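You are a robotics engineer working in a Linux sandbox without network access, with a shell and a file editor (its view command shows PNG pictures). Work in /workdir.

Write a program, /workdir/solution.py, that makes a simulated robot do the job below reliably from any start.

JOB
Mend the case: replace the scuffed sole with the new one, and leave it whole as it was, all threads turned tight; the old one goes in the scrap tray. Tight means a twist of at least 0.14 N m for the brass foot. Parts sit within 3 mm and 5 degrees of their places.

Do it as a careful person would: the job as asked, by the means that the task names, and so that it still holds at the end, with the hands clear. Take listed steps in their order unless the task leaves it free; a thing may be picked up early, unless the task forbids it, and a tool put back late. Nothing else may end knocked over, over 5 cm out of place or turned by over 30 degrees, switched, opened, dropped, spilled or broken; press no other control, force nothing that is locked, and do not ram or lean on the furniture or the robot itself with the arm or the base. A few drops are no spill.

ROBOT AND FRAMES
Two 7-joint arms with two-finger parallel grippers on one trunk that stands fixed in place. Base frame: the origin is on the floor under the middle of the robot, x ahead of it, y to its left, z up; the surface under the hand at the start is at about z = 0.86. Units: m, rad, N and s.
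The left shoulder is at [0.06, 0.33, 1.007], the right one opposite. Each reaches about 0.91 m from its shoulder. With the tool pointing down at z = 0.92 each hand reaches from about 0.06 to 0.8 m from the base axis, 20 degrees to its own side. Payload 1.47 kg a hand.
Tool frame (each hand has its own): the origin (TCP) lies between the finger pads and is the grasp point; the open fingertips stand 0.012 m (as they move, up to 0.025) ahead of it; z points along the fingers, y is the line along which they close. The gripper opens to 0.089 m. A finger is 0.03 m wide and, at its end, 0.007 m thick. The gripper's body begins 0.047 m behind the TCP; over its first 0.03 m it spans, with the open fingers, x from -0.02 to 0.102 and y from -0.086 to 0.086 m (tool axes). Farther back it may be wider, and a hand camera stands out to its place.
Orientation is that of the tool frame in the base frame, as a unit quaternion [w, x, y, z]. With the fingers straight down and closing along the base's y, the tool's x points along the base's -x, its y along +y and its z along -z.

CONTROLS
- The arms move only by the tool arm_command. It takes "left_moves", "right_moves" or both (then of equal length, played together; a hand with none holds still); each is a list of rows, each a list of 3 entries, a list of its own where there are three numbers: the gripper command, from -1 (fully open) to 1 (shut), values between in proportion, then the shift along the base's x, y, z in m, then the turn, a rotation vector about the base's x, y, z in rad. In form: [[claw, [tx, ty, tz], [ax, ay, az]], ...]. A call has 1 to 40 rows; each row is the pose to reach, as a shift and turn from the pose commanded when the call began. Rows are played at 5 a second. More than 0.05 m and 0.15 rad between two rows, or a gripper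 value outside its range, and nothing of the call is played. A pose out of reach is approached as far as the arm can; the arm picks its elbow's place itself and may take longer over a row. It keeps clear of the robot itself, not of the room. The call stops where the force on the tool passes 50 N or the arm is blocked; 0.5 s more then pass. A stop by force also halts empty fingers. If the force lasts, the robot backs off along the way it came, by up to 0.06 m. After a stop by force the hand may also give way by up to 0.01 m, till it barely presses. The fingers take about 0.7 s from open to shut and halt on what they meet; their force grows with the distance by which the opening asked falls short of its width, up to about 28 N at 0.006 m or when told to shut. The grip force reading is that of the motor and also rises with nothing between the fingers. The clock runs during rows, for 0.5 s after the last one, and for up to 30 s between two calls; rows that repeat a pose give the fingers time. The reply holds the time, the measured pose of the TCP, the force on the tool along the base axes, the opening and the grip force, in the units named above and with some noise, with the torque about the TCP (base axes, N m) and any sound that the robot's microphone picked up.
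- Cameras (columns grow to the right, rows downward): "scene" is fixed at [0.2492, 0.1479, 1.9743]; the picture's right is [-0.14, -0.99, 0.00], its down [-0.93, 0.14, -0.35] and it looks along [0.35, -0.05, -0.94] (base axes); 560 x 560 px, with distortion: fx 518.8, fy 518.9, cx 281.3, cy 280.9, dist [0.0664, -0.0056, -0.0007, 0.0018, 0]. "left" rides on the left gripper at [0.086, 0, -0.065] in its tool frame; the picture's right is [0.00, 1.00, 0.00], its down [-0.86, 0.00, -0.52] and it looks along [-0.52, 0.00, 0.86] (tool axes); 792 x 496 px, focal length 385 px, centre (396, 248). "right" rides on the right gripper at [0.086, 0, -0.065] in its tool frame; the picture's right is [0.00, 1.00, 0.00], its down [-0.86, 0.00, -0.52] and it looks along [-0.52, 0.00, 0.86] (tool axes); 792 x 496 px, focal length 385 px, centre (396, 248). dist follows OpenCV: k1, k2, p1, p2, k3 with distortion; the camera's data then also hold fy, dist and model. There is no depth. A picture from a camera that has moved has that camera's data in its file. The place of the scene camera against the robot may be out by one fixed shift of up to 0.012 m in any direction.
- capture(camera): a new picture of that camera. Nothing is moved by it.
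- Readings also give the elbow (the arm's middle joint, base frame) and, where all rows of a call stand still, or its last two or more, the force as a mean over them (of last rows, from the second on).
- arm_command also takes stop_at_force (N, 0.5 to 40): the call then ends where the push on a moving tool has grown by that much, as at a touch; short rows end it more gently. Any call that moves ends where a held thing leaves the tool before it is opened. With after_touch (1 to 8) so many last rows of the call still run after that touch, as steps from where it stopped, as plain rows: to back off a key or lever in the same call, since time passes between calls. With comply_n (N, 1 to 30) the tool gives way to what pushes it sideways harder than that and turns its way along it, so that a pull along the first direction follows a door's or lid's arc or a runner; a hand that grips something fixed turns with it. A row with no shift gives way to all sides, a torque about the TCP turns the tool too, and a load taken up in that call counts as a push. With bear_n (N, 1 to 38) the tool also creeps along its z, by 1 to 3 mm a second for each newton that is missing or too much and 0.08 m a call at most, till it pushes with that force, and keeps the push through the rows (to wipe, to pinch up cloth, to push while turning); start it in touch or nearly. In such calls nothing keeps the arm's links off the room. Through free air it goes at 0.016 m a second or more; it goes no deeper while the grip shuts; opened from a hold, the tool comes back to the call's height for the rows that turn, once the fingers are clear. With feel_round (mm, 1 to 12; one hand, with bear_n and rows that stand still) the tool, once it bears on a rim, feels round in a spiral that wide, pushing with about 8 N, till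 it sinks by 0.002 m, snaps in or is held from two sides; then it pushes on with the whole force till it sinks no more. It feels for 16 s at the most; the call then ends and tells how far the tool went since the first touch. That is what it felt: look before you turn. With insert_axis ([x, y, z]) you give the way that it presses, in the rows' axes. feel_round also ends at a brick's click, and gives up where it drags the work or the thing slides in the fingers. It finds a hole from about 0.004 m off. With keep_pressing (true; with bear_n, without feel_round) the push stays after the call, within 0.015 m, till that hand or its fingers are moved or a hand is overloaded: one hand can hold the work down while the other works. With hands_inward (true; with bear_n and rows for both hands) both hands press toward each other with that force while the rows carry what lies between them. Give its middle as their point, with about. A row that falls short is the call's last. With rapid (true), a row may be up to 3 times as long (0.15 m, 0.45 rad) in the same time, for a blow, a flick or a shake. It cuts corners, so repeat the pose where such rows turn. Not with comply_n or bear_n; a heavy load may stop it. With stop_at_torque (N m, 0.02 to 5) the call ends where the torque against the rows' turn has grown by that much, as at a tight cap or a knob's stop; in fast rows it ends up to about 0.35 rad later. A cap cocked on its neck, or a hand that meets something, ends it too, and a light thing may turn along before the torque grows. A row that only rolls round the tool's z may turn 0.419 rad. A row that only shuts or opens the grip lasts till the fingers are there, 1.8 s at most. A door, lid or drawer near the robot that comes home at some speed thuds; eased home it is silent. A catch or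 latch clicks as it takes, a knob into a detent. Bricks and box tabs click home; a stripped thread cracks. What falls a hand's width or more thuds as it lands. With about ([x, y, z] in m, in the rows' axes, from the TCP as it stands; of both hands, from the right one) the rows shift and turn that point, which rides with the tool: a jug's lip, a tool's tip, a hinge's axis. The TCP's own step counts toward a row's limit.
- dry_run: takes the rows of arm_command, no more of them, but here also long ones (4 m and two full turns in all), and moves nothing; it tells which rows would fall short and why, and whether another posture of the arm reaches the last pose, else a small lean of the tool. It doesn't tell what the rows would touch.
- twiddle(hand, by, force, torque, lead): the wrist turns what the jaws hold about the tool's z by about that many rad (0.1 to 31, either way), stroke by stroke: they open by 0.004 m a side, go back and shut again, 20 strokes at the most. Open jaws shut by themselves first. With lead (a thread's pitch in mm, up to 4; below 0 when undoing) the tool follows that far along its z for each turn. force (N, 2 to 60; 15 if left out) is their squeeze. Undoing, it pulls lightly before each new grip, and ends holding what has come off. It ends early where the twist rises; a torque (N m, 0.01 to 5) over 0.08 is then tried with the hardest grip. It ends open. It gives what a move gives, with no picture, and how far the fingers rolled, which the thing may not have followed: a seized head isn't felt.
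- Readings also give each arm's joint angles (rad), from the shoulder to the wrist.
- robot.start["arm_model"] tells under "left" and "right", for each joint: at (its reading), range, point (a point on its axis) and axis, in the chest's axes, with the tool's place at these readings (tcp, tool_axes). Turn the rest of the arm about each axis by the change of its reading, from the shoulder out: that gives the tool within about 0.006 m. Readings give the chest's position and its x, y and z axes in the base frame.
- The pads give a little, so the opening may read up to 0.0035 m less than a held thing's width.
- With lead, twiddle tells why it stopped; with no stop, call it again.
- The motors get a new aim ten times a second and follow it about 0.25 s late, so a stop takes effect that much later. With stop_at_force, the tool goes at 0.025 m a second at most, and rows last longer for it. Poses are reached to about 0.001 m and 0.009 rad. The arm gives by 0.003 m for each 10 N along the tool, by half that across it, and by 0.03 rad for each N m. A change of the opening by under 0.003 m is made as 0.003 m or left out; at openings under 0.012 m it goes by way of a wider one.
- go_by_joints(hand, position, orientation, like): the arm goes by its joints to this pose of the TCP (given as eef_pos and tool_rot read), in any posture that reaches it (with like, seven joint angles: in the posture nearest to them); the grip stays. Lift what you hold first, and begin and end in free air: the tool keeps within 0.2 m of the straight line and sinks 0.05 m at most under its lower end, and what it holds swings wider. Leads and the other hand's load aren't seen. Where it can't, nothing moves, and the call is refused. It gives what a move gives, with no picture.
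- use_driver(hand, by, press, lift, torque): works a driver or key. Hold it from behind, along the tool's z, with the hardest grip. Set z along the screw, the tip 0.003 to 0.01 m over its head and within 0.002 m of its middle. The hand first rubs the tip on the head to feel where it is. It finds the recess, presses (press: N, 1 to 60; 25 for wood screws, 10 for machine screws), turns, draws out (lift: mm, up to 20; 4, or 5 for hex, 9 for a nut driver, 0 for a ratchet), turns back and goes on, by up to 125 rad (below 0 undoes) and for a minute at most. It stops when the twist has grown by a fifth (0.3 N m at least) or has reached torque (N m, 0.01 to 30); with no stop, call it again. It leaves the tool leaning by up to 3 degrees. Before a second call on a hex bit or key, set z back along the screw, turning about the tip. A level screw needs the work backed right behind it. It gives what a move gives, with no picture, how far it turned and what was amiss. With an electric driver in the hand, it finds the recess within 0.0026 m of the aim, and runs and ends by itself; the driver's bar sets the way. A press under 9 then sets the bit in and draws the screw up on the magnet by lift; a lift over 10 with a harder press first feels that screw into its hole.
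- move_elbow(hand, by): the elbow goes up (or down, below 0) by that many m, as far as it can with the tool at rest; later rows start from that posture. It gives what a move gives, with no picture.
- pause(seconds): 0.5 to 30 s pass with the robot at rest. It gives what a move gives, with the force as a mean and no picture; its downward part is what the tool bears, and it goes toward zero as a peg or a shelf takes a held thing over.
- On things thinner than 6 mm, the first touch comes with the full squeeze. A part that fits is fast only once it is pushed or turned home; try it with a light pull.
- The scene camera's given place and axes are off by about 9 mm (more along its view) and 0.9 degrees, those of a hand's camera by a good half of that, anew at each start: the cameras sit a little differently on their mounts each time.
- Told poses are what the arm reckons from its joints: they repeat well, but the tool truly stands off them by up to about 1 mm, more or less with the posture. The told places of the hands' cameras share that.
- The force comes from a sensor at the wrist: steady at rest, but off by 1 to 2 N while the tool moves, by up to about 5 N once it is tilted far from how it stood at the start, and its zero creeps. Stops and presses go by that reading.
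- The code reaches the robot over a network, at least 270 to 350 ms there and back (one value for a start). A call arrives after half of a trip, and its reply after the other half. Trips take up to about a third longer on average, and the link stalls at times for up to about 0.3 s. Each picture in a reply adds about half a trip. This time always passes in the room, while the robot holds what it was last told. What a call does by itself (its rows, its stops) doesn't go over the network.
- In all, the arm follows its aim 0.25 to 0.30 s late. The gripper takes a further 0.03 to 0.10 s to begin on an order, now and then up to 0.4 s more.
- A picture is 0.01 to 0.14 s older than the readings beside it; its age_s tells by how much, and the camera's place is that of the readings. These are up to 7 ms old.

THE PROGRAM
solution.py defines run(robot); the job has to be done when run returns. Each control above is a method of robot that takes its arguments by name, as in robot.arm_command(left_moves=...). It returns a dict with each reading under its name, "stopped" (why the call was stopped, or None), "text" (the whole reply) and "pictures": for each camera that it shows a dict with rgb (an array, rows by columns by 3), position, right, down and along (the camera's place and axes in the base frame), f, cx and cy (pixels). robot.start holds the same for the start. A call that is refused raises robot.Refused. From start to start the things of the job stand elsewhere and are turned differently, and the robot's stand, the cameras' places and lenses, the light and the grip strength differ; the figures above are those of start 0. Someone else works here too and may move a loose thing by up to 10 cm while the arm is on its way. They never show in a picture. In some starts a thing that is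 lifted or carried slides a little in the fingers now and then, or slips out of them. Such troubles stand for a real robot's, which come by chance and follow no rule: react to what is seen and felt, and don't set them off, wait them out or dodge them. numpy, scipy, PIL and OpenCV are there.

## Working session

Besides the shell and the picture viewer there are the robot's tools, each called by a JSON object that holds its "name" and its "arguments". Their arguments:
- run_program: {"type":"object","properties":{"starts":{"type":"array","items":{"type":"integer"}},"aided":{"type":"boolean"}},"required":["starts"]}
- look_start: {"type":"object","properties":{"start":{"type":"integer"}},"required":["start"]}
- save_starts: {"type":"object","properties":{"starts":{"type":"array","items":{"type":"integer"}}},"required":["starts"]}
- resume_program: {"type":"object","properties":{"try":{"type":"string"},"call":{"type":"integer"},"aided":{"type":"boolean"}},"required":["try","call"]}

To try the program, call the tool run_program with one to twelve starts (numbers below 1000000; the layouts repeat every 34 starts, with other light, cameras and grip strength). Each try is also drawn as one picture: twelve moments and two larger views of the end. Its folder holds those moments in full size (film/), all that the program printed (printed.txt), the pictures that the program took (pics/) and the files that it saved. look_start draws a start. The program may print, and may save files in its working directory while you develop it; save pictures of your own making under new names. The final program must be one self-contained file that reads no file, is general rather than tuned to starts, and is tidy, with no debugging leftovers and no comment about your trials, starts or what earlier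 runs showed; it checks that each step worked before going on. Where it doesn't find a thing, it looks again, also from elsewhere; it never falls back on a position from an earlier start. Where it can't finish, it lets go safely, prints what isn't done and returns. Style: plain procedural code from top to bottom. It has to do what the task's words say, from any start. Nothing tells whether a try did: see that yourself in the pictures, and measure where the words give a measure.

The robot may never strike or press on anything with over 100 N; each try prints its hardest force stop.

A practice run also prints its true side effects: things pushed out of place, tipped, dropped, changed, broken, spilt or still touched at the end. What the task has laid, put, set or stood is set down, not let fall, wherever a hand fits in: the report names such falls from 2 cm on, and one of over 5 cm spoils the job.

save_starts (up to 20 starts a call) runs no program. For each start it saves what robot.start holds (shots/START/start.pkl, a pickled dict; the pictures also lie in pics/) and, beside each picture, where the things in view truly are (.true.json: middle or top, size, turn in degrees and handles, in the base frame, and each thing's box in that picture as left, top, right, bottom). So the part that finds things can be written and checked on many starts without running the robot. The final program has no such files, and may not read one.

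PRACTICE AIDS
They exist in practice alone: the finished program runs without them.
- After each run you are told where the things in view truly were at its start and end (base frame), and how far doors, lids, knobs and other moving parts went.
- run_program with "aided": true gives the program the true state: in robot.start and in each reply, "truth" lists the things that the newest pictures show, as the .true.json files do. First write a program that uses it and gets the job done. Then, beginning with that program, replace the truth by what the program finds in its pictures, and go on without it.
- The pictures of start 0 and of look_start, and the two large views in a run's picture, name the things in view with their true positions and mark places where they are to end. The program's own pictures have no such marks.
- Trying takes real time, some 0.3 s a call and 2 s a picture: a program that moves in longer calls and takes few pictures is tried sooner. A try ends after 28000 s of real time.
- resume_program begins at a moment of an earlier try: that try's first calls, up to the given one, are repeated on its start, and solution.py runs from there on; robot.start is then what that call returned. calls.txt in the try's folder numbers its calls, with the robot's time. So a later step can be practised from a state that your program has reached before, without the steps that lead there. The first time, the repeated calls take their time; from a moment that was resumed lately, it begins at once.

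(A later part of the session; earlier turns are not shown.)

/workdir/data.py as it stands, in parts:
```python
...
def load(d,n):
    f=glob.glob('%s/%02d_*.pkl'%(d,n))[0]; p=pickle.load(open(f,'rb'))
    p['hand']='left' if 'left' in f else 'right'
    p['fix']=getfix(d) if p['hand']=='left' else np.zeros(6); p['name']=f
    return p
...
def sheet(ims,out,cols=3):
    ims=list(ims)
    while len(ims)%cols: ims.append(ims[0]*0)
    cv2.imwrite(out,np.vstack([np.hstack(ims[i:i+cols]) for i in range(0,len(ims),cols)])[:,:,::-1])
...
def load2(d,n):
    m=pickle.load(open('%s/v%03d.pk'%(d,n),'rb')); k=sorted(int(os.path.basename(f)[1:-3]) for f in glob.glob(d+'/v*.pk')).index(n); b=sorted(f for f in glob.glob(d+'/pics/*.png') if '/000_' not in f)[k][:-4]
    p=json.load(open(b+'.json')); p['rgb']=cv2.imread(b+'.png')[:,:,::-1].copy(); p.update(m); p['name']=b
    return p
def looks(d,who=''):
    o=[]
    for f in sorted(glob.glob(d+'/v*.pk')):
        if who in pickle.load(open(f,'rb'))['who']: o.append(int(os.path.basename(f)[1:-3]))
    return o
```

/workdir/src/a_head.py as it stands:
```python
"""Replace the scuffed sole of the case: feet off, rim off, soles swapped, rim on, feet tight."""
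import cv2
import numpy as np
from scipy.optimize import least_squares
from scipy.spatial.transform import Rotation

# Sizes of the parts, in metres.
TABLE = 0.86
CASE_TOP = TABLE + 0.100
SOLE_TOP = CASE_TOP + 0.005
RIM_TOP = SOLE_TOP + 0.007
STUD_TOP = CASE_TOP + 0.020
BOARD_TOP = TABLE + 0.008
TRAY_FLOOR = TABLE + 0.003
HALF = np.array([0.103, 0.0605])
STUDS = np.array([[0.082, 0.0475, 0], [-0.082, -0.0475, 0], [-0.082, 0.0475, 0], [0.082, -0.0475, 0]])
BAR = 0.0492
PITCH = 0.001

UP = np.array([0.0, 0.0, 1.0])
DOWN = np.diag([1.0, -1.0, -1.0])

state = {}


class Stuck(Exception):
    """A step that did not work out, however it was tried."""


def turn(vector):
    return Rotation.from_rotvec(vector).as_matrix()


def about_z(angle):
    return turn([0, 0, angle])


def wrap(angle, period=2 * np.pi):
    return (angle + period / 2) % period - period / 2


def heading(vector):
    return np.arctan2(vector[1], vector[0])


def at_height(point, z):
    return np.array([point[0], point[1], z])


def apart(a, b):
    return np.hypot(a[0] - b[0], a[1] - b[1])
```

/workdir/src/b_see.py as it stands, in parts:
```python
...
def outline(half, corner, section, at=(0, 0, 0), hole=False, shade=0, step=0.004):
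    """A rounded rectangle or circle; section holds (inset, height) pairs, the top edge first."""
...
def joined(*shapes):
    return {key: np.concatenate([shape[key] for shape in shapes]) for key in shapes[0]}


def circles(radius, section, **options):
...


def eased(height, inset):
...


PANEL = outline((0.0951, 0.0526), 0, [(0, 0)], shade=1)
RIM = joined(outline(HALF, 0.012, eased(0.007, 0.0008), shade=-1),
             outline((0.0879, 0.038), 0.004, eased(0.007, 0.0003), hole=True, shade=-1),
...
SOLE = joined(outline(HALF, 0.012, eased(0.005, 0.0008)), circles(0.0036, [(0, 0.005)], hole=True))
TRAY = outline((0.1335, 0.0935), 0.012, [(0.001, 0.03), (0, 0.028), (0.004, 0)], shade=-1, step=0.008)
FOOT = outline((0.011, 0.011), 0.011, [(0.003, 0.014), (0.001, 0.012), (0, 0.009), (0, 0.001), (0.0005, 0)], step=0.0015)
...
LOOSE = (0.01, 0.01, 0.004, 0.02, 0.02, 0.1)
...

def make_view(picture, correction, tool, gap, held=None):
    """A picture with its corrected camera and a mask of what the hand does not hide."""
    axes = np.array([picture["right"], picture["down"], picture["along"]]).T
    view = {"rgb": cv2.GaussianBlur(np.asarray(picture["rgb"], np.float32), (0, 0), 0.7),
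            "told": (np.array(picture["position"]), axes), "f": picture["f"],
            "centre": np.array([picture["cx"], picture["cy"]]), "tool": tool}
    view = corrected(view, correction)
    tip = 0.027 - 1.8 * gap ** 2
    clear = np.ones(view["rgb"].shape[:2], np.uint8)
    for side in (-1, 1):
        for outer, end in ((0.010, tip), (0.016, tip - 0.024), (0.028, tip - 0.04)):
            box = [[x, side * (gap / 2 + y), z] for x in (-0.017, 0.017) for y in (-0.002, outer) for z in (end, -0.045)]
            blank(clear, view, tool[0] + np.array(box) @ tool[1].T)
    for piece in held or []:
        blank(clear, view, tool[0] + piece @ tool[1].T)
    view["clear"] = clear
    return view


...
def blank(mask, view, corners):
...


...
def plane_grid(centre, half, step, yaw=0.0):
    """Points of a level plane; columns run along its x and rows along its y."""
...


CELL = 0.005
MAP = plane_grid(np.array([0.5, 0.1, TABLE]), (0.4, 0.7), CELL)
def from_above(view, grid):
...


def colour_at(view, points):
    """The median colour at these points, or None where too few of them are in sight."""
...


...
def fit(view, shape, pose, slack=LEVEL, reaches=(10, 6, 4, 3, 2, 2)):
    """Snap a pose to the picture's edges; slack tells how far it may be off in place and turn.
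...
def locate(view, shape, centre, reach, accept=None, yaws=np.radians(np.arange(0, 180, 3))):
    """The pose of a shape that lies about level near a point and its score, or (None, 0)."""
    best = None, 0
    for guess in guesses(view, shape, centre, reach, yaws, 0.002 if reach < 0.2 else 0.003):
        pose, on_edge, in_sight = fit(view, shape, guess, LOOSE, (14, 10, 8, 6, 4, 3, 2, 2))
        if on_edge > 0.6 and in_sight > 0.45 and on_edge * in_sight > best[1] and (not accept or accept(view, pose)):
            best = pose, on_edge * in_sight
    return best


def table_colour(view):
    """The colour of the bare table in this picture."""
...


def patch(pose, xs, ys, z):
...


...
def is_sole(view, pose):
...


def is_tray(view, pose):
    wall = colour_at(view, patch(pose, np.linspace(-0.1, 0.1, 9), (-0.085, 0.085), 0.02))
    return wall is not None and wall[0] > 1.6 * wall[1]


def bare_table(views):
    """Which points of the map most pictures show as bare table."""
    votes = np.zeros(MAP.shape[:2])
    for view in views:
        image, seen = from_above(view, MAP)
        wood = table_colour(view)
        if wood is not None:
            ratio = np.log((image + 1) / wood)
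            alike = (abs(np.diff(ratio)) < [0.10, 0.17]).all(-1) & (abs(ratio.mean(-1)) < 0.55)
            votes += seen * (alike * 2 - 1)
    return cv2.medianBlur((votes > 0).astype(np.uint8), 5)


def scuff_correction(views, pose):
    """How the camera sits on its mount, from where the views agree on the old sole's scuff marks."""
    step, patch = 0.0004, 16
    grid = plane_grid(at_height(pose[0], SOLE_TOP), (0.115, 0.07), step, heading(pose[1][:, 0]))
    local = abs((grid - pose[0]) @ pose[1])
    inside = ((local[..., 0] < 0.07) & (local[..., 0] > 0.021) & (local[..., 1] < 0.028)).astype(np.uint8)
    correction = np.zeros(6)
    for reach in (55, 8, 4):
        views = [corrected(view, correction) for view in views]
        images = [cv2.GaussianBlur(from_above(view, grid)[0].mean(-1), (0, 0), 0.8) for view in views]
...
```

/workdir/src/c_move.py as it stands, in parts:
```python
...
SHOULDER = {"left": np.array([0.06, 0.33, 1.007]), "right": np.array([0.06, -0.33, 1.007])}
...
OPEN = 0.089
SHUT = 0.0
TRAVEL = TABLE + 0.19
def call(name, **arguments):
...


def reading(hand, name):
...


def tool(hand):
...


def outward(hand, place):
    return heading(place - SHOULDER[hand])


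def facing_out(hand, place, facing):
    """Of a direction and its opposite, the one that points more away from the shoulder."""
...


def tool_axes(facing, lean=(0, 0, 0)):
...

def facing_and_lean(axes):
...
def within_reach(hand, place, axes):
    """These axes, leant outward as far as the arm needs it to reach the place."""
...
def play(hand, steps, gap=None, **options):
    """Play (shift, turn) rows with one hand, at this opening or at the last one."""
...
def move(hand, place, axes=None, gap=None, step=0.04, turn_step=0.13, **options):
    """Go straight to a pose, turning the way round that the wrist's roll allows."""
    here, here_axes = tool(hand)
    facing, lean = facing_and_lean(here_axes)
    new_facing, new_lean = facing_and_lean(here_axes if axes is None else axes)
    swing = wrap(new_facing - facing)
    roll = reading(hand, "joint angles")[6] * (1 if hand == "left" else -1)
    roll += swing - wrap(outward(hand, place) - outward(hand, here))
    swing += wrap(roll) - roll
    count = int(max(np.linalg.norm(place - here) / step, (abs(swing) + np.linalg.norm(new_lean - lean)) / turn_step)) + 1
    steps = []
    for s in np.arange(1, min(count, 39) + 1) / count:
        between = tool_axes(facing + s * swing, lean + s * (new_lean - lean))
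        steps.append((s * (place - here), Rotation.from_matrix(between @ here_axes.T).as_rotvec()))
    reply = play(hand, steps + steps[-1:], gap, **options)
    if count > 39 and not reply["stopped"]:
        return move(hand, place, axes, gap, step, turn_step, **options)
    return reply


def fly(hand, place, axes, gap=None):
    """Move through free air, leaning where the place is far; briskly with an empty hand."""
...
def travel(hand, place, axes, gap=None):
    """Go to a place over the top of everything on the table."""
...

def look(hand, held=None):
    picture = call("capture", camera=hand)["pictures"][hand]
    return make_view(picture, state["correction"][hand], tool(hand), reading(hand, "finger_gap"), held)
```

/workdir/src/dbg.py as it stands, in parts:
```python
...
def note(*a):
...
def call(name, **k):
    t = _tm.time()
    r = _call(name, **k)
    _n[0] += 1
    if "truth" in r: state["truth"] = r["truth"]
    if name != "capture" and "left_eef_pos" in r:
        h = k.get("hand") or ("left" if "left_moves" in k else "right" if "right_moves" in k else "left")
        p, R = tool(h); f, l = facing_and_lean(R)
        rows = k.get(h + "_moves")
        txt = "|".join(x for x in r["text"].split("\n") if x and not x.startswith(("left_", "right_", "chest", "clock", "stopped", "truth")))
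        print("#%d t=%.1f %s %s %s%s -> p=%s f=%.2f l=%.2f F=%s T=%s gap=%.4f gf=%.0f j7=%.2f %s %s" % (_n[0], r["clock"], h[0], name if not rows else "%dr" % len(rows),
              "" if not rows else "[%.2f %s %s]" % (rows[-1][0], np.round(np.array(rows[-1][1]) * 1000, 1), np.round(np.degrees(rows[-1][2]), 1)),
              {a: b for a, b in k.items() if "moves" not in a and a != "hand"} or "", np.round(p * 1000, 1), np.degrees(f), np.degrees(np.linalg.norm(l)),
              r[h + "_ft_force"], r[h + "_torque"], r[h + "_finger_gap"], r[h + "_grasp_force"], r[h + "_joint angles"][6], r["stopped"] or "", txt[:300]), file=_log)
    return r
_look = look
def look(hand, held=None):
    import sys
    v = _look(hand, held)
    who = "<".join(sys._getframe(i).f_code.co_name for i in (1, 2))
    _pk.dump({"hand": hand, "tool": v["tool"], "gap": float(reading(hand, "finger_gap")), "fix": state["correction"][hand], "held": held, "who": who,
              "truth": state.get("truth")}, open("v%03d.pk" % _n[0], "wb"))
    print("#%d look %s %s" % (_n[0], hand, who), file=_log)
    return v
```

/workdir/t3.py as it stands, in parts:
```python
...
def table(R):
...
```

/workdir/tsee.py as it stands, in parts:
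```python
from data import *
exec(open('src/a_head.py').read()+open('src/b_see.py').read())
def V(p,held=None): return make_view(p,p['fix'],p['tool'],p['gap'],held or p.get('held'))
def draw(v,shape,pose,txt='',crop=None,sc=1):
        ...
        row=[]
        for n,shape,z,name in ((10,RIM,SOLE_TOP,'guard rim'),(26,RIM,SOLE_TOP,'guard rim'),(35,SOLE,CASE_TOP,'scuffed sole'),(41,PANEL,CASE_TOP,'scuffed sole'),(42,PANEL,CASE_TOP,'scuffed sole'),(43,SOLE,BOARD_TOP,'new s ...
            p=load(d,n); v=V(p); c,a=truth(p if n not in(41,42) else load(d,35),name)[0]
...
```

View /workdir/pics/a.png

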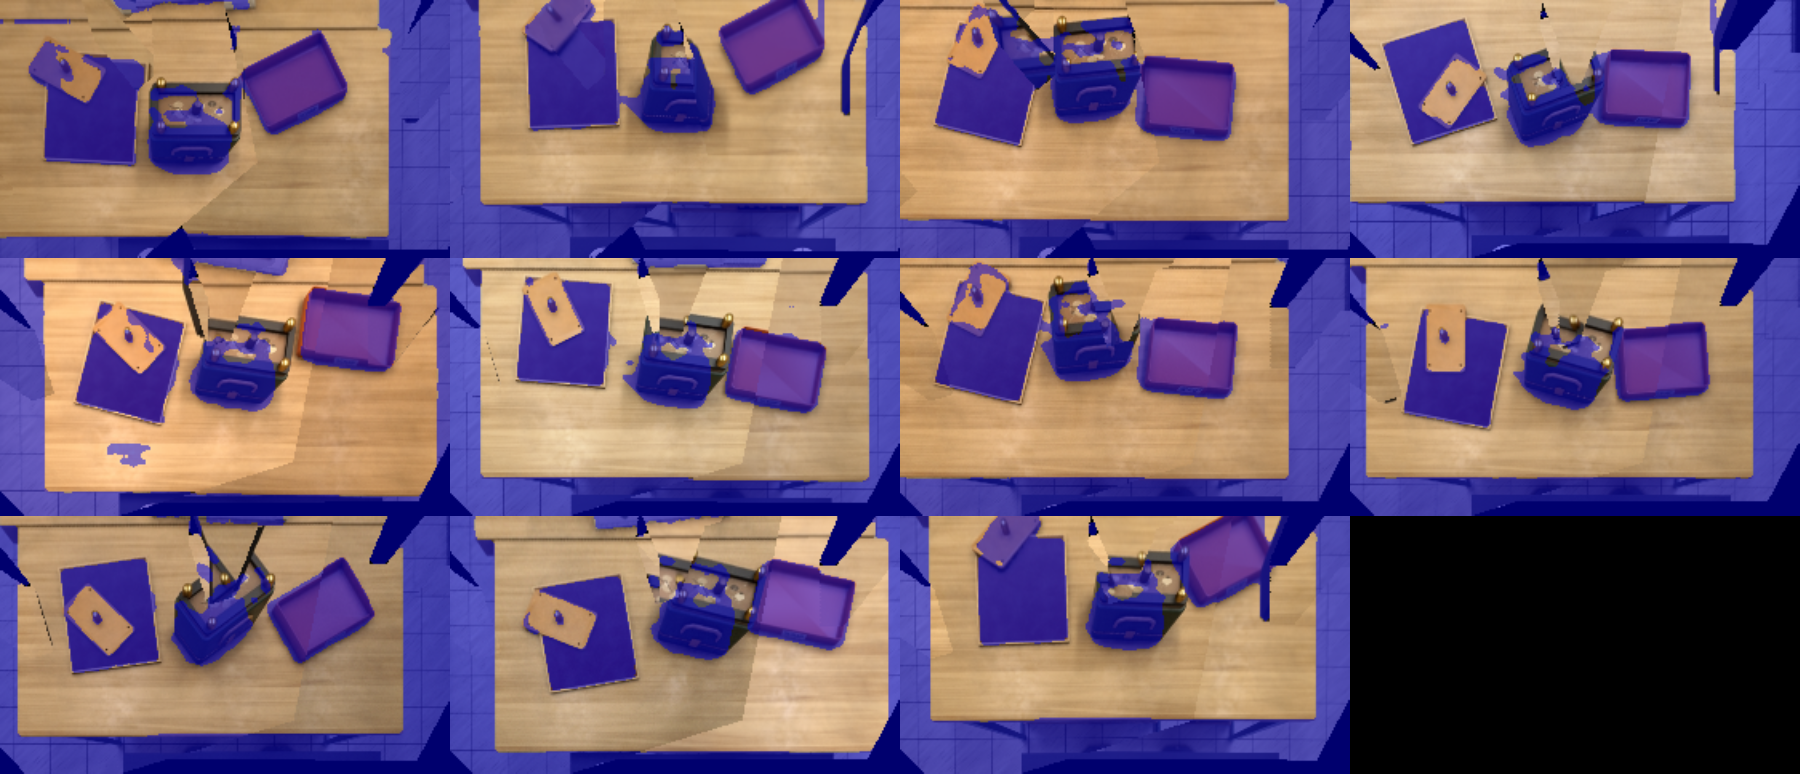

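```bash
cd /workdir && python - <<'E'
s=open('src/b_see.py').read()
a=s.index('RIM = joined'); b=s.index('TRAY = outline')
s=s[:a]+'''RIM_EDGES = joined(outline(HALF, 0.012, eased(0.007, 0.0008), shade=-1),
                   outline(WINDOW, 0.004, eased(0.007, 0.0003), hole=True, shade=-1))
RIM = joined(RIM_EDGES, circles(0.0036, [(0, 0.007)], hole=True))
SOLE_EDGES = outline(HALF, 0.012, eased(0.005, 0.0008))
SOLE = joined(SOLE_EDGES, circles(0.0036, [(0, 0.005)], hole=True))
'''+s[b:]
s=s.replace('''def is_tray(''','''def is_loose_sole(view, pose):
    """A sole whose holes show dark."""
    around = np.linspace(-0.001, 0.001, 3)
    holes = [[colour_at(view, patch(pose, x + size * around, y + size * around, 0.005)) for size in (1, 7)]
             for x, y, _ in STUDS]
    dark = [hole.sum() < 0.85 * ring.sum() for hole, ring in holes if hole is not None and ring is not None]
    return is_sole(view, pose) and sum(dark) >= max(2, len(dark) - 1)


def is_tray(''')
s=s.replace('''def bare_table(views):
    """Which points of the map most pictures show as bare table."""
    votes = np.zeros(MAP.shape[:2])
    for view in views:
        image, seen = from_above(view, MAP)
''','''def hiding(view, pieces):
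    """The view without what lies behind these convex pieces."""
    clear = view["clear"].copy()
    for piece in pieces:
        blank(clear, view, piece)
    return dict(view, clear=clear)


def box(pose, xs, ys, zs):
    return np.concatenate([patch(pose, xs, ys, z) for z in zs])


def brass_spots(view, wood, centre, half, yaw=0.0):
    """Where brass things of a foot's size are on a level plane, the clearest first."""
    grid = plane_grid(centre, half, 0.001, yaw)
    image, seen = from_above(view, grid)
    ratio = (image + 4) / wood
    brass = seen & (ratio[..., 2] < 0.66 * ratio[..., 1]) & (ratio[..., 1] > 0.68 * ratio[..., 0])
    disc = cv2.getStructuringElement(cv2.MORPH_ELLIPSE, (23, 23)).astype(np.float32)
    share = cv2.filter2D(brass.astype(np.float32), -1, disc / disc.sum(), borderType=cv2.BORDER_CONSTANT)
    wider = cv2.boxFilter(brass.astype(np.float32), -1, (45, 45), borderType=cv2.BORDER_CONSTANT)
    share = cv2.GaussianBlur(share, (0, 0), 2) * (wider < 0.55)
    spots = []
    while share.max() > 0.42 and len(spots) < 8:
        row, column = np.unravel_index(share.argmax(), share.shape)
        spots.append(grid[row, column])
        cv2.circle(share, (int(column), int(row)), 20, 0, -1)
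    return spots


def bare_table(views):
    """Which points of the map most pictures show as bare table."""
    votes = np.zeros(MAP.shape[:2])
    for view in views:
        image, seen = from_above(view, MAP)
''')
s=s.replace("alike = (abs(np.diff(ratio)) < [0.10, 0.17]).all(-1) & (abs(ratio.mean(-1)) < 0.55)","alike = (abs(np.diff(ratio)) < [0.11, 0.19]).all(-1) & (abs(ratio.mean(-1) + 0.15) < 0.7)")
s=s.replace('''def make_view(picture, correction, tool, gap, held=None):''','''def make_view(picture, correction, tool, gap):''')
s=s.replace('''    for piece in held or []:
        blank(clear, view, tool[0] + piece @ tool[1].T)
''','')
s=s.replace('''            box = [[x, side * (gap / 2 + y), z] for x in (-0.017, 0.017) for y in (-0.002, outer) for z in (end, -0.045)]
            blank(clear, view, tool[0] + np.array(box) @ tool[1].T)
''','''            blank(clear, view, box(tool, (-0.017, 0.017), side * (gap / 2 + np.array([-0.002, outer])), (end, -0.045)))
''')
s=s.replace("if on_edge > 0.6 and in_sight > 0.45","if on_edge > 0.55 and in_sight > 0.45")
open('src/b_see.py','w').write(s)
s=open('src/a_head.py').read()
s=s.replace("STUDS =","WINDOW = np.array([0.0879, 0.038])\nCASE_HALF = np.array([0.112, 0.07])\nTRAY_HALF = np.array([0.135, 0.095])\nSTUDS =")
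s=s.replace("PITCH = 0.001","GRIP_WIDTH = 0.022\nPITCH = 0.001")
s+='''def compose(outer, inner):
    return outer[0] + outer[1] @ inner[0], outer[1] @ inner[1]


def inverse(pose):
    return -pose[1].T @ pose[0], pose[1].T


def yaw_of(pose):
    return heading(pose[1][:, 0])


def level(pose, z, like=None):
    """The pose laid flat at a height; of its two ways round, the one nearer to another pose's."""
    yaw = yaw_of(pose) if like is None else yaw_of(like) + wrap(yaw_of(pose) - yaw_of(like), np.pi)
    return at_height(pose[0], z), about_z(yaw)


'''
open('src/a_head.py','w').write(s)
s=open('src/c_move.py').read()
s=s.replace('''def look(hand, held=None):''','''def shift(hand, by, gap=None, step=0.02, **options):
    count = int(np.linalg.norm(by) / step) + 1
    return play(hand, [(by * min(row / count, 1), (0, 0, 0)) for row in range(1, count + 2)], gap, **options)


def set_gap(hand, gap):
    shift(hand, np.zeros(3), gap)


def lower(hand, z, force=4.0, beyond=0.008):
    """Go down till the tool touches, as it should at height z; returns how much higher that was."""
    start = tool(hand)[0][2]
    heights = [*np.arange(start, z + 0.005, -0.005)[1:], *np.arange(min(start, z + 0.005), z - beyond, -0.0015)[1:]]
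    if len(heights) > 40:
        shift(hand, UP * (z + 0.08 - start))
        return lower(hand, z, force, beyond)
    if heights:
        play(hand, [(UP * (height - start), (0, 0, 0)) for height in heights], stop_at_force=force)
    return tool(hand)[0][2] - z


def roll(hand, angle, rise=0.0, gap=None, **options):
    """Roll the tool about its own axis, anticlockwise from above."""
    axis = -tool(hand)[1][:, 2]
    count = int(abs(angle) / 0.41) + 1
    return play(hand, [(axis * rise * row / count, axis * angle * row / count) for row in range(1, count + 1)],
                gap, **options)


def settle(hand, place, axes):
    """Creep onto a pose, to a finer measure than one move gives."""
    for _ in range(5):
        move(hand, place, axes, step=0.01)
        here, here_axes = tool(hand)
        if np.linalg.norm(here - place) < 0.00035 and Rotation.from_matrix(here_axes @ axes.T).magnitude() < 0.005:
            break


def holds(hand):
    return state["gap"][hand] == SHUT and abs(reading(hand, "finger_gap") - GRIP_WIDTH) < 0.004


def look(hand):''').replace('reading(hand, "finger_gap"), held)','reading(hand, "finger_gap"))')
s=s.replace('''    roll = reading(hand, "joint angles")[6] * (1 if hand == "left" else -1)
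    roll += swing - wrap(outward(hand, place) - outward(hand, here))
    swing += wrap(roll) - roll
''','''    rolled = wrist_roll(hand) + swing - wrap(outward(hand, place) - outward(hand, here))
    swing += wrap(rolled) - rolled
''').replace('''def outward(''','''def wrist_roll(hand):
    return reading(hand, "joint angles")[6] * (1 if hand == "left" else -1)


def outward(''')
open('src/c_move.py','w').write(s)
s=open('src/dbg.py').read()
s=s.replace("def look(hand, held=None)","def look(hand)").replace("_look(hand, held)","_look(hand)").replace('"held": held, ','"wood": state.get("wood"), "case": state.get("case"), "grip": state.get("grip"), ').replace('''"stopped", "truth")))''','''"stopped", "truth", "left joints", "right joints")))''')
s=s.replace('''{a: b for a, b in k.items() if "moves" not in a and a != "hand"}''','''{a[-6:]: b for a, b in k.items() if "moves" not in a and a not in ("hand", "rapid")}''').replace("np.round(np.degrees(rows[-1][2]), 1)","' '.join('%.1f' % x for x in np.degrees(rows[-1][2]))")
s=s.replace('for i in (1, 2))','for i in (1, 2, 3))')
s+='''
def _wrap(name):
    f = globals()[name]
    def g(*a, **k):
        print(">>", name, file=_log)
        r = f(*a, **k)
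        if state.get("truth") is not None:
            print("<<", name, r if isinstance(r, (bool, np.bool_)) else "", "; ".join("%s %s %s/%s" % (x["name"].split()[-1] if "sole" not in x["name"] else x["name"][:3], " ".join("%d" % round(1000 * v) for v in x["centre"]), int(x["yaw"]), x.get("tilt")) for x in state["truth"] if "centre" in x and not x["name"].startswith("repair")), file=_log)
        return r
    globals()[name] = g
for _f in "slide_case unscrew park_foot pick_rim pick_sole put_down fit_over_studs pick_foot start_foot tighten calibrate".split():
    if _f in globals(): _wrap(_f)
'''
open('src/dbg.py','w').write(s)
s=open('tsee.py').read()
s=s.replace("def V(p,held=None): return make_view(p,p['fix'],p['tool'],p['gap'],held or p.get('held'))","def V(p): return make_view(p,p['fix'],p['tool'],p['gap'])")
s=s.replace("open('src/b_see.py').read())","open('src/b_see.py').read()+open('src/c_move.py').read()+open('src/d_job.py').read())\ndef note(*a): print(*a)")
open('tsee.py','w').write(s)
E
cat > src/d_job.py <<'E'
# ---------------------------------------------------------------- knowing where things are

LOOKOUTS = [("left", (0.24, 0.30, 1.26), np.pi + 0.3), ("right", (0.24, -0.10, 1.26), np.pi),
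            ("right", (0.48, -0.12, 1.20), np.pi), ("left", (0.50, 0.36, 1.21), np.pi + 0.3),
            ("right", (0.62, -0.20, 1.25), 0.2), ("left", (0.62, 0.15, 1.25), -0.3), ("left", (0.62, 0.45, 1.25), 0.2)]
REST = {"left": np.array([0.30, 0.48, 1.17]), "right": np.array([0.30, -0.48, 1.17])}


def rest(hand):
    travel(hand, REST[hand], tool_axes(outward(hand, REST[hand])), OPEN)


def survey():
    """Find the case, the new sole and the tray, and map the bare table."""
    wanted = {"case": (RIM_EDGES, SOLE_TOP, is_rim), "new sole": (SOLE, BOARD_TOP, is_loose_sole),
              "tray": (TRAY, TABLE, is_tray)}
    found = {name: (None, 0) for name in wanted}
    views = []
    for hand, place, facing in LOOKOUTS:
        if len(views) >= 4:
            if all(score > 0.6 for _, score in found.values()):
                break
            rest("left" if hand == "right" else "right")
        fly(hand, np.array(place), tool_axes(facing), OPEN)
        views.append(look(hand))
        if hand == "left" and "wood" not in state:
            state["wood"] = table_colour(views[-1])
        for name, (shape, z, accept) in wanted.items():
            found[name] = max(found[name], locate(views[-1], shape, np.array([0.58, 0.12, z]), 0.55, accept),
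                              key=lambda result: result[1])
    for name, (pose, _) in found.items():
        if pose is None:
            raise Stuck(f"the {name} was not found")
        state[name] = pose
    note("survey", [(n, np.round(p[0], 3), round(np.degrees(yaw_of(p))), round(s, 2)) for n, (p, s) in found.items()])
    state["case"] = level(state["case"], CASE_TOP)
    case = box(state["case"], (-0.115, 0.115), (-0.085, 0.085), (-0.1, 0.025))
    state["bare"] = bare_table([hiding(view, [case]) for view in views]) | footprint(state["case"], CASE_HALF + 0.028)
    rest("right")


def find(hand, name, shape, heights, accept):
    """Look closely at a thing, where it was last seen or else further round; returns the picture."""
    last = state[name]
    elsewhere = [(0.24, 0, 0), (0.24, 0.12, 0), (0.24, -0.12, 0), (0.24, 0, 0.15), (0.24, 0, -0.15)]
    guess = at_height(last[0], heights[0]), last[1]
    for _ in range(10):
        if guess is not None:
            place = guess[0] + UP * 0.125
        elif elsewhere:
            above, x, y = elsewhere.pop(0)
            place = at_height(last[0], heights[0] + above) + [x, y, 0]
        else:
            break
        axes = tool_axes(facing_out(hand, place, yaw_of(guess or last) + np.pi / 2))
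        travel(hand, at_height(place, max(place[2], TRAVEL)), axes, OPEN)
        view = look(hand)
        pose, score = None, 0
        for z in heights:
            if score < 0.7:
                pose, score = max((pose, score), locate(view, shape, at_height(place, z), 0.25 if guess is None else 0.13, accept),
                                  key=lambda result: result[1])
        note("find", name, pose and (np.round(pose[0] * 1000, 1), round(np.degrees(yaw_of(pose)), 2)), round(score, 2))
        if pose and guess and apart(pose[0], guess[0]) < 0.03 and abs(wrap(yaw_of(pose) - yaw_of(guess), np.pi)) < 0.3:
            state[name] = pose
            return view
        guess = pose
    raise Stuck(f"the {name} was not found")


def case_cover():
    """The shape by which the case is known at this stage, its height, and the test for it."""
    return {"rim": (RIM_EDGES, SOLE_TOP, is_rim), "sole": (SOLE_EDGES, CASE_TOP, is_sole),
            "nothing": (PANEL, CASE_TOP, None)}[state["cover"]]


def find_case():
    shape, z, accept = case_cover()
    before = state["case"]
    view = find("left", "case", shape, [z], accept)
    state["case"] = level(fit(view, shape, level(state["case"], z))[0], CASE_TOP, before)
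    note("case", np.round(state["case"][0] * 1000, 1), round(np.degrees(yaw_of(state["case"])), 2))
    return view


def stud(number, z):
    return at_height(state["case"][0] + state["case"][1] @ STUDS[number], z)


def feet_on_case(view):
    knob = box(state["case"], (-0.013, 0.013), (-0.013, 0.013), (0.005, 0.03))
    return brass_spots(hiding(view, [knob]), state["wood"], at_height(state["case"][0], RIM_TOP + 0.009),
                       HALF + 0.004, yaw_of(state["case"]))


def calibrate():
    """Learn how the left camera sits on its mount, from views all round the old sole."""
    for _ in range(3):
        find_case()
        views = []
        for above, angle, aside in ((0.055, 0, 0), (0.085, -0.75, -0.03), (0.085, -2.2, 0.03), (0.15, -2.2, 0),
                                    (0.085, 2.2, -0.03), (0.085, 0.75, 0.03)):
            axes = tool_axes(outward("left", state["case"][0]) + angle)
            fly("left", at_height(state["case"][0], SOLE_TOP + above) + aside * axes[:, 1], axes, OPEN)
            views.append(look("left"))
        correction = scuff_correction(views, state["case"])
        note("correction", correction)
        if correction is not None:
            state["correction"]["left"] = correction
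            return
    raise Stuck("the hand camera's views of the case do not agree")


# ---------------------------------------------------------------- room on the table

def distance_to(pose, half, points):
    """How far points lie outside an upright box, seen from above."""
    local = abs((points - pose[0]) @ level(pose, 0)[1])[..., :2]
    return np.linalg.norm(np.maximum(local - half, 0), axis=-1)


def footprint(pose, half):
    return (distance_to(pose, half, MAP) == 0).astype(np.uint8)


def free_table():
    free = state["bare"].copy()
    taken = [(state["tray"], TRAY_HALF + 0.005)] + state["unfit"]
    taken += [(state[name], HALF + 0.01) for name in ("new sole", "old sole", "rim") if name in state]
    taken += [((foot, np.eye(3)), np.full(2, 0.015)) for foot in state["feet"]]
    for pose, half in taken:
        free &= 1 - footprint(pose, half)
    return free


def free_spot(half, off_case, near, hands=("left",), reserved=()):
    """The middle of a free rectangle of the table in easy reach, as near to a point as may be."""
    free = free_table() & (distance_to(state["case"], CASE_HALF, MAP) > 0.035)
    for pose, size in reserved:
        free &= 1 - footprint(pose, size)
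    cost = np.linalg.norm((MAP - near)[..., :2], axis=-1)
    for hand in hands:
        reach = np.linalg.norm((MAP - SHOULDER[hand])[..., :2], axis=-1)
        cost += 10 * np.maximum(reach - 0.56, 0) + 10 * np.maximum(0.24 - reach, 0)
    cost += 10 * np.maximum(off_case - distance_to(state["case"], CASE_HALF, MAP), 0)
    best = np.full(cost.shape, np.inf)
    for margin, price in ((0.008, 0.3), (0.018, 0.12), (0.03, 0)):
        columns, rows = 2 * np.ceil((np.array(half) + margin) / CELL).astype(int) + 1
        fits = cv2.erode(free, np.ones((rows, columns), np.uint8), borderValue=0) > 0
        best[fits] = cost[fits] + price
    if best.min() > 1.8:
        raise Stuck("there is no room left on the table")
    return MAP[np.unravel_index(best.argmin(), best.shape)]


def plate_spot(name):
    """Where to lay the rim or a sole, long side across; the old sole passes from hand to hand there."""
    sole = free_spot(HALF[::-1], 0.12, np.array([0.3, -0.05, 0]), ("left", "right")), about_z(np.pi / 2)
    if name != "rim":
        return sole
    return free_spot(HALF[::-1], 0.12, state["case"][0], reserved=[(sole, HALF)]), about_z(np.pi / 2)


def foot_spot():
    reserved = [(plate_spot(name), HALF + 0.03) for name in ("old sole", "rim")] if "rim" not in state else []
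    return free_spot((0.015, 0.015), 0.155, state["case"][0], reserved=reserved)


def working_place():
    """Where the case has to stand for all its feet to be in reach of the upright left hand."""
    place, axes = state["case"]
    blocked = MAP[free_table() == 0]
    blocked = blocked[distance_to(state["case"], CASE_HALF, blocked) < 0.25]
    room = min(0.014, distance_to(state["case"], CASE_HALF, blocked).min(initial=1))
    best = np.inf, place
    for direction in np.radians(np.arange(90, 271, 7.5)):
        for way in np.arange(0, 0.2, 0.01):
            trial = place + about_z(direction)[:, 0] * way
            if distance_to((trial, axes), CASE_HALF, blocked).min(initial=1) < room:
                break
            reach = max(apart(trial + axes @ corner, SHOULDER["left"]) for corner in STUDS)
            cost = way + 0.08 * (way > 0) + 4 * max(reach - 0.615, 0)
            if cost < best[0]:
                best = cost, trial
    return best[1]


def handiest(hand, poses):
    """Of several poses for the hand, the one that keeps its body off the case and suits the arm."""
    def cost(pose):
        body = box(pose, np.linspace(-0.03, 0.115, 5), np.linspace(-0.09, 0.09, 5), (-0.05,))
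        room = distance_to(state["case"], CASE_HALF, body).min() if pose[0][2] < CASE_TOP else 1
        twist = abs(wrap(yaw_of(pose) - outward(hand, pose[0])))
        return (100 * max(0.03 - room, 0) + 0.3 * twist + 5 * max(twist - 2.4, 0)
                + 3 * apart(pose[0], SHOULDER[hand]) + 20 * max(0.2 - apart(pose[0], SHOULDER[hand]), 0))
    return min(poses, key=cost)


# ---------------------------------------------------------------- picking up and putting down

def grasp(hand, pose):
    """From just over a pose, go down till the fingertips touch, ease off and shut."""
    move(hand, at_height(pose[0], min(tool(hand)[0][2], pose[0][2] + 0.035)), pose[1], step=0.01)
    if lower(hand, pose[0][2] - 0.003) > 0.011:
        shift(hand, UP * 0.03)
        return False
    shift(hand, UP * 0.002)
    set_gap(hand, SHUT)
    return holds(hand)


def let_go(hand):
    set_gap(hand, 0.036)
    shift(hand, UP * 0.04)


def lift(hand, height=0.035):
    """Lift what is held, stopping if it catches; tells whether it came along."""
    for _ in range(3):
        start = tool(hand)[0][2]
        reply = shift(hand, UP * height, step=0.003, stop_at_force=9)
        height -= tool(hand)[0][2] - start
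        if not holds(hand) or not reply["stopped"] or height < 0.002:
            break
    return holds(hand) and height < 0.005


def pick_plate(hand, name, shape, accept, grips, gap):
    """Pick up the rim or a sole by the handiest of its grips, after a last look from close by."""
    for _ in range(3):
        grip = handiest(hand, grips(state[name]))
        travel(hand, grip[0] + UP * 0.05, grip[1], gap)
        view = look(hand)
        pose, on_edge, _ = fit(view, shape, state[name], LOOSE, (16, 12, 8, 6, 4, 3, 2, 2))
        note("close", name, np.round(pose[0] * 1000, 1), round(np.degrees(yaw_of(pose)), 2), round(on_edge, 2))
        if on_edge < 0.5 or not accept(view, pose):
            return False
        state[name] = pose
        closer = min(grips(pose), key=lambda other: np.linalg.norm(other[0] - grip[0]) + abs(other[1] - grip[1]).sum())
        if apart(closer[0], grip[0]) < 0.015:
            break
    if grasp(hand, closer):
        state["grip"] = compose(inverse(tool(hand)), pose)
        if lift(hand):
            return True
    if holds(hand):
        lower(hand, closer[0][2])
    let_go(hand)
    return False


def knob_grips(hand, pose, goal=None):
    """Grips on a sole's knob: upright and square to the sole, or leaning outward for a far place."""
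    knob = pose[0] + pose[1][:, 2] * 0.0205
    far = pose if goal is None else goal
    leaning = within_reach(hand, far[0] + UP * 0.075, tool_axes(outward(hand, far[0])))
    lean = np.linalg.norm(facing_and_lean(leaning)[1])
    if lean < 0.01:
        return [(knob + UP * 0.013, tool_axes(yaw_of(pose) + side * np.pi / 2)) for side in (-1, 1)]
    ways = [0] if goal is None else [0, np.pi]
    choices = [about_z(yaw_of(pose) - yaw_of(far) + way) @ leaning for way in ways]
    return [(knob + UP * 0.012 * np.sin(lean) - 0.013 * axes[:, 2], axes) for axes in choices]


def pick_sole(hand, name, goal=None):
    on_case = state[name][0][2] > CASE_TOP - 0.02
    return pick_plate(hand, name, SOLE_EDGES if on_case else SOLE, is_sole,
                      lambda pose: knob_grips(hand, pose, goal), 0.042)


def rim_grips(pose):
    """Grips on a long bar, a little toward the camera's end, so that the corner holes stay in sight."""
    return [compose(pose, (np.array([0.018 * end, BAR * side, 0.027]), tool_axes((1 - end) * np.pi / 2)))
            for end in (-1, 1) for side in (-1, 1)]


def pick_rim():
    return pick_plate("left", "rim", RIM_EDGES, is_rim, rim_grips, 0.036)


def in_hand(view, shape):
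    """Measure anew how the held plate sits in the fingers; returns its pose, or None if it is unclear."""
    expected = compose(view["tool"], state["grip"])
    best = None, 0
    for angle in (0, 0.1, -0.1, 0.25, -0.25):
        for tilt in (0, 0.1, -0.1):
            if best[1] < 0.8:
                pivot = view["tool"][0] + 0.015 * view["tool"][1][:, 2]
                change = turn(view["tool"][1] @ [0, tilt, angle])
                start = pivot + change @ (expected[0] - pivot), change @ expected[1]
                pose, on_edge, _ = fit(view, shape, start, IN_HAND, (30, 22, 16, 10, 6, 4, 3, 2, 2))
                best = max(best, (pose, on_edge), key=lambda result: result[1])
    change = compose(inverse(expected), best[0] or expected)
    note("in hand", np.round(change[0] * 1000, 2), np.round(np.degrees(Rotation.from_matrix(change[1]).as_rotvec()), 2), round(best[1], 2))
    if best[1] < 0.55:
        return None
    state["grip"] = compose(inverse(view["tool"]), best[0])
    return best[0]


def hand_for(hand, pose):
    """The hand's pose that brings the held plate to this one, either way round."""
    return handiest(hand, [compose((pose[0], pose[1] @ about_z(way)), inverse(state["grip"])) for way in (0, np.pi)])


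def put_down(hand, name, shape, goal):
    """Carry the held plate to a level pose and let go of it there, if it touches at the right height."""
    place, axes = hand_for(hand, goal)
    travel(hand, place + UP * 0.06, axes)
    if holds(hand):
        in_hand(look(hand), shape)
        place, axes = hand_for(hand, goal)
        move(hand, place + UP * 0.045, axes)
    state[name] = compose(tool(hand), state["grip"])
    if not holds(hand):
        return False
    if lower(hand, place[2], beyond=0.014) > 0.012:
        shift(hand, UP * 0.04)
        return False
    state[name] = level(compose(tool(hand), state["grip"]), goal[0][2])
    let_go(hand)
    return True


def lay_aside(hand, name, shape):
    """Put the held plate on a free part of the table."""
    for _ in range(3):
        state.pop(name, None)
        spot = plate_spot(name)
        if put_down(hand, name, shape, spot):
            return True
        if not holds(hand):
            return False
        state["unfit"].append((spot, HALF))
    raise Stuck(f"the {name} could not be put down")


def fit_over_studs(name, shape, pieces, seat):
    """Thread the held plate over the four studs, down to its seat, and let go of it."""
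    cover, z, _ = case_cover()
    place, axes = hand_for("left", level(state["case"], STUD_TOP + 0.06))
    travel("left", place - 0.015 * axes[:, 0], axes)
    view = look("left")
    held = in_hand(view, shape) if holds("left") else None
    if held is None:
        return False
    view = hiding(view, [box(held, *piece) for piece in pieces])
    pose, on_edge, in_sight = fit(view, cover, level(state["case"], z), (0.002, 0.002, 1e-5, 1e-4, 1e-4, 0.02), (6, 4, 3, 2, 2))
    note("case under", np.round((pose[0] - state["case"][0]) * 1000, 2), round(np.degrees(yaw_of(pose) - yaw_of(state["case"])), 2), round(on_edge, 2), round(in_sight, 2))
    if on_edge < 0.45 or apart(pose[0], state["case"][0]) > 0.002:
        return False
    for x, y in ((0, 0), (0.8, 0), (-0.8, 0), (0, 0.8), (0, -0.8), (1, 1), (-1, -1), (1, -1), (-1, 1)):
        goal = compose(level(state["case"], STUD_TOP + 0.003), (np.array([x, y, 0]) / 1000, np.eye(3)))
        place, axes = hand_for("left", goal)
        move("left", place + UP * 0.004, axes, step=0.02)
        if not holds("left") or in_hand(look("left"), shape) is None:
            return False
        place, axes = hand_for("left", goal)
        settle("left", place, axes)
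        short = lower("left", place[2] - (STUD_TOP + 0.003 - seat), force=7, beyond=0.003)
        note("short", short)
        if short < 0.003:
            state.pop(name)
            let_go("left")
            return True
        shift("left", UP * (place[2] - tool("left")[0][2]), step=0.005)
    return False


# ---------------------------------------------------------------- the feet

FOOT_GRIP = 0.0275
FOOT_GAP = 0.033
ROLL_LIMIT = 2.75


def stroke(way, **options):
    """Wind back with open fingers, grip the foot, and turn it for as far as the wrist goes."""
    if abs(way * ROLL_LIMIT + wrist_roll("left")) > 0.3:
        set_gap("left", FOOT_GAP)
        roll("left", -way * ROLL_LIMIT - wrist_roll("left"))
    set_gap("left", SHUT)
    start = wrist_roll("left")
    angle = way * ROLL_LIMIT - start
    reply = roll("left", angle, PITCH * angle / (2 * np.pi), **options)
    return abs(wrist_roll("left") - start), reply["stopped"]


def over_stud(number, z, gap=None, angle=0.0):
    """Hover over a stud, and find it again from there; tells whether the case is where it was."""
    place = stud(number, z)
    travel("left", place, tool_axes(outward("left", place) + angle), gap)
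    view = look("left")
    if holds("left"):
        view = hiding(view, [box(view["tool"], (-0.014, 0.014), (-0.012, 0.012), (0.009, 0.03))])
    pose, on_edge, in_sight = fit(view, RIM_EDGES, level(state["case"], SOLE_TOP), (0.001, 0.001, 1e-5, 1e-4, 1e-4, 0.01), (8, 6, 4, 3, 2))
    moved = apart(pose[0] + pose[1] @ STUDS[number], place)
    note("over stud", np.round((pose[0] + pose[1] @ STUDS[number] - place)[:2] * 1000, 2), round(on_edge, 2), round(in_sight, 2))
    return view if on_edge > 0.45 and moved < 0.0025 else None


def unscrew(number):
    """Turn a foot off its stud and lift it clear; tells whether the hand has it."""
    if over_stud(number, RIM_TOP + FOOT_GRIP + 0.03, FOOT_GAP) is None:
        return False
    settle("left", stud(number, RIM_TOP + FOOT_GRIP + 0.019), tool_axes(yaw_of(tool("left"))))
    if lower("left", RIM_TOP + FOOT_GRIP, beyond=0.001) > 0.005:
        shift("left", UP * 0.03)
        return False
    unloaded = reading("left", "ft_force")[2]
    turned = 0.0
    for count in range(12):
        angle, stopped = stroke(1, stop_at_torque=0.09)
        if not holds("left"):
            break
        if stopped:
            set_gap("left", FOOT_GAP)
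            call("twiddle", hand="left", by=-1.0, force=45, torque=0.35, lead=-1000 * PITCH)
            state["gap"]["left"] = FOOT_GAP
            continue
        turned += angle
        if turned > 20:
            for pulls in range(1, 4):
                shift("left", UP * 0.001)
                if unloaded - reading("left", "ft_force")[2] > 3:
                    break
            else:
                if lift("left", 0.025):
                    return True
                break
            shift("left", -UP * 0.001 * pulls)
    let_go("left")
    return False


def park_foot():
    """Stand the held foot on a free part of the table."""
    for _ in range(3):
        spot = foot_spot()
        place, axes = handiest("left", [(spot + UP * FOOT_GRIP, tool_axes(a)) for a in np.arange(8) * np.pi / 4])
        travel("left", place + UP * 0.04, axes)
        if not holds("left"):
            return False
        if lower("left", place[2], beyond=0.012) < 0.008:
            let_go("left")
            state["feet"].append(spot)
            return True
        shift("left", UP * 0.04)
        state["unfit"].append(((spot, np.eye(3)), np.full(2, 0.03)))
    raise Stuck("a foot could not be put down")


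def pick_foot(place):
    """Pick up the foot that stands near a place, centred between the fingers both ways."""
    for _ in range(3):
        pose = handiest("left", [(place + UP * FOOT_GRIP, tool_axes(a)) for a in np.arange(8) * np.pi / 4])
        travel("left", pose[0] + UP * 0.04, pose[1], 0.04)
        view = look("left")
        spots = brass_spots(view, state["wood"], place + UP * 0.009, (0.04, 0.04))
        if not spots:
            return False
        spot = at_height(min(spots, key=lambda other: apart(other, place)), place[2])
        (found, _), on_edge, _ = fit(view, FOOT, (spot, np.eye(3)), (0.003, 0.003, 1e-5, 1e-4, 1e-4, 1e-4))
        note("foot", np.round(found * 1000, 1), np.round((found - spot) * 1000, 1), round(on_edge, 2))
        place, moved = found, apart(found, place)
        if moved < 0.01:
            break
    if grasp("left", (place + UP * FOOT_GRIP, pose[1])):
        set_gap("left", 0.036)
        roll("left", -np.pi / 2 if wrist_roll("left") > 0 else np.pi / 2)
        set_gap("left", SHUT)
        state["foot grip"] = tool("left")[0][2] - place[2]
        if lift("left", 0.02):
            return True
    let_go("left")
    return False


def start_foot(number):
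    """Set the held foot on a stud, down to where its thread begins."""
    grip = state["foot grip"]
    view = over_stud(number, STUD_TOP + grip + 0.022)
    if view is None or not holds("left"):
        return False
    settle("left", stud(number, STUD_TOP + grip + 0.003), tool_axes(yaw_of(tool("left"))))
    thread = STUD_TOP - 0.0046 + grip
    short = lower("left", thread, force=6, beyond=0.002)
    note("short", short)
    if short > 0.002:
        play("left", [(np.zeros(3), np.zeros(3))] * 3, bear_n=6, feel_round=3)
        short = tool("left")[0][2] - thread
        note("short after feeling", short)
    return short <= 0.002 and holds("left")


def tighten():
    """Run the foot under the hand down its thread and turn it tight; tells whether that worked."""
    for _ in range(7):
        _, stopped = stroke(-1, stop_at_torque=0.07)
        if stopped or not holds("left"):
            break
    set_gap("left", FOOT_GAP)
    tight = False
    for _ in range(3):
        reply = call("twiddle", hand="left", by=8, force=30, torque=0.2, lead=1000 * PITCH)
        tight = "rose to the torque" in str(reply["stopped"])
        if tight:
            break
    let_go("left")
    return tight


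# ---------------------------------------------------------------- the steps of the job

def slide_case(goal):
    """Draw the case over the table by its knob."""
    for _ in range(4):
        find_case()
        if apart(state["case"][0], goal) < 0.012:
            return
        place, axes = handiest("left", knob_grips("left", state["case"]))
        travel("left", place + UP * 0.04, axes, 0.045)
        if grasp("left", (place, axes)):
            way = goal - state["case"][0]
            shift("left", way, step=0.006, stop_at_force=15)
            state["case"] = state["case"][0] + at_height(tool("left")[0] - place, 0), state["case"][1]
        let_go("left")
    raise Stuck("the case did not slide")


def take_feet_off():
    for _ in range(14):
        feet = feet_on_case(find_case())
        note("feet", np.round(feet, 3))
        if not feet:
            return
        number = min(range(4), key=lambda n: min(apart(stud(n, 0), foot) for foot in feet) + 0.003 * n)
        if min(apart(stud(number, 0), foot) for foot in feet) < 0.008:
            picked = unscrew(number)
        else:
            picked = pick_foot(at_height(feet[0], SOLE_TOP))
        if picked:
            park_foot()
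    raise Stuck("not all feet came off")


def take_rim_off():
    state["rim"] = level(state["case"], SOLE_TOP)
    for _ in range(6):
        if pick_rim() and lay_aside("left", "rim", RIM):
            state["cover"] = "sole"
            return
        find("left", "rim", RIM_EDGES, [SOLE_TOP, STUD_TOP, TABLE], is_rim)
    raise Stuck("the rim did not come off")


def take_old_sole_off():
    find_case()
    state["old sole"] = state["case"]
    for _ in range(6):
        if pick_sole("left", "old sole") and lay_aside("left", "old sole", SOLE):
            state["cover"] = "nothing"
            return
        find("left", "old sole", SOLE_EDGES, [CASE_TOP, STUD_TOP, TABLE], is_sole)
    raise Stuck("the old sole did not come off")


def scrap_old_sole():
    rest("left")
    for _ in range(7):
        find("right", "tray", TRAY, [TABLE], is_tray)
        find("right", "old sole", SOLE, [TABLE], is_sole)
        corners = patch(state["old sole"], (-0.099, 0.099), (-0.057, 0.057), 0)
        if distance_to(state["tray"], TRAY_HALF - 0.003, corners).max() == 0:
            rest("right")
            return
        goal = level(state["tray"], TRAY_FLOOR)
        if pick_sole("right", "old sole", goal) and not put_down("right", "old sole", SOLE, goal) and holds("right"):
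            lay_aside("right", "old sole", SOLE)
    raise Stuck("the old sole is not in the tray")


def put_new_sole_on():
    for _ in range(8):
        find_case()
        find("left", "new sole", SOLE, [BOARD_TOP, STUD_TOP], is_sole)
        if not pick_sole("left", "new sole"):
            continue
        upright = state["grip"][1][2, 2] < -0.99 and abs(state["grip"][1][0, 0]) < 0.3
        if upright and fit_over_studs("new sole", SOLE, [((-0.105, 0.105), (-0.062, 0.062), (0, 0.005))], CASE_TOP):
            state["cover"] = "sole"
            return
        if holds("left"):
            lay_aside("left", "new sole", SOLE)
    raise Stuck("the new sole did not go on")


def put_rim_on():
    bars = [((-0.105, 0.105), (0.036 * side, 0.062 * side), (0, 0.007)) for side in (-1, 1)]
    bars += [((0.086 * side, 0.105 * side), (-0.062, 0.062), (0, 0.007)) for side in (-1, 1)]
    for _ in range(8):
        find_case()
        find("left", "rim", RIM, [TABLE, STUD_TOP], is_rim)
        if not pick_rim():
            continue
        if fit_over_studs("rim", RIM, bars, SOLE_TOP):
            state["cover"] = "rim"
            return
        if holds("left"):
            lay_aside("left", "rim", RIM)
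    raise Stuck("the rim did not go on")


def screw_feet_on():
    for number in range(4):
        for _ in range(6):
            find_case()
            if not state["feet"]:
                raise Stuck("a foot was not found")
            if not pick_foot(state["feet"].pop()):
                continue
            if start_foot(number) and tighten():
                break
            if holds("left"):
                lift("left", 0.02)
                park_foot()
        else:
            raise Stuck("a foot did not go on")


def run(robot):
    state.clear()
    state.update(robot=robot, reading=robot.start, gap={"left": OPEN, "right": OPEN}, cover="rim", feet=[], unfit=[],
                 correction={"left": np.zeros(6), "right": np.zeros(6)})
    try:
        survey()
        find_case()
        home = state["case"][0]
        slide_case(working_place())
        calibrate()
        take_feet_off()
        take_rim_off()
        take_old_sole_off()
        scrap_old_sole()
        put_new_sole_on()
        put_rim_on()
        screw_feet_on()
        slide_case(home)
        print("Done")
    except Stuck as trouble:
        print("Not done:", trouble)
    rest("left")
E
sed -i 's/^LOOSE = .*/&\nIN_HAND = (0.004, 0.004, 0.003, 0.06, 0.06, 0.1)/' src/b_see.py
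cat > build.sh <<'E'
cd /workdir && cat src/a_head.py src/b_see.py src/c_move.py src/d_job.py src/dbg.py $@ > solution.py && python -c "import solution" && rm -f log.txt
E
sh build.sh
cat > tplan.py <<'E'
from tsee import *
import sys,time
out=[]
for d in (sys.argv[1:] or sorted(glob.glob('runs/00[789]*'))):
    ps=[load(d,n) for n in (1,2,3,4)] if d<'runs/009' else [load2(d,n) for n in looks(d,'survey')]
    for p in ps: p['fix']=np.zeros(6)
    vs=[V(p) for p in ps]; it=iter(vs)
    state.clear(); state.update(feet=[],unfit=[])
    look=lambda h:next(it); fly=rest=lambda *a:None; note=lambda *a:None
    try: survey()
    except StopIteration: print(d,'needs more'); continue
    c0=state['case']; w=working_place(); state['case']=(w,c0[1]); t=time.time()
    reach=max(apart(stud(n,0),SHOULDER['left']) for n in range(4))
    im=np.zeros(MAP.shape)
    for v in vs[::-1]:
        i,s=from_above(v,MAP); im[s]=i[s]
    free=free_table(); im[free==0]=im[free==0]*0.5+[0,0,110]
    def mark(pose,half,col): m=footprint(pose,half); im[cv2.morphologyEx(m,cv2.MORPH_GRADIENT,np.ones((2,2)))>0]=col
    mark(c0,CASE_HALF,(255,255,255)); mark(state['case'],CASE_HALF,(0,255,0))
    try:
        for i in range(4): state['feet'].append(foot_spot()); mark((state['feet'][-1],np.eye(3)),np.full(2,.011),(255,0,0))
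        state['rim']=plate_spot('rim'); mark(state['rim'],HALF,(0,0,0)); s=plate_spot('old sole'); mark(s,HALF,(255,0,255))
    except Stuck as e: print(e)
    print(d[5:],'slide',np.round((w-c0[0])[:2],3),'reach %.3f'%reach,'sole %.2f %.2f'%tuple(apart(s[0],SHOULDER[h]) for h in SHOULDER),'rim %.2f'%apart(state['rim'][0],SHOULDER['left']),'feet',np.round([apart(f,SHOULDER['left']) for f in state['feet']],2),'%.1f'%(time.time()-t))
    out.append(cv2.resize(np.ascontiguousarray(im.transpose(1,0,2)[::-1,::-1]).astype(np.uint8),None,fx=1.4,fy=1.4))
sheet(out,'pics/a.png',4)
E
python tplan.py
```

```text
Traceback (most recent call last):
  File "/workdir/tplan.py", line 10, in <module>
    try: survey()
         ~~~~~~^^
  File "<string>", line 591, in survey
  File "<string>", line 503, in fly
KeyError: 'gap'
```

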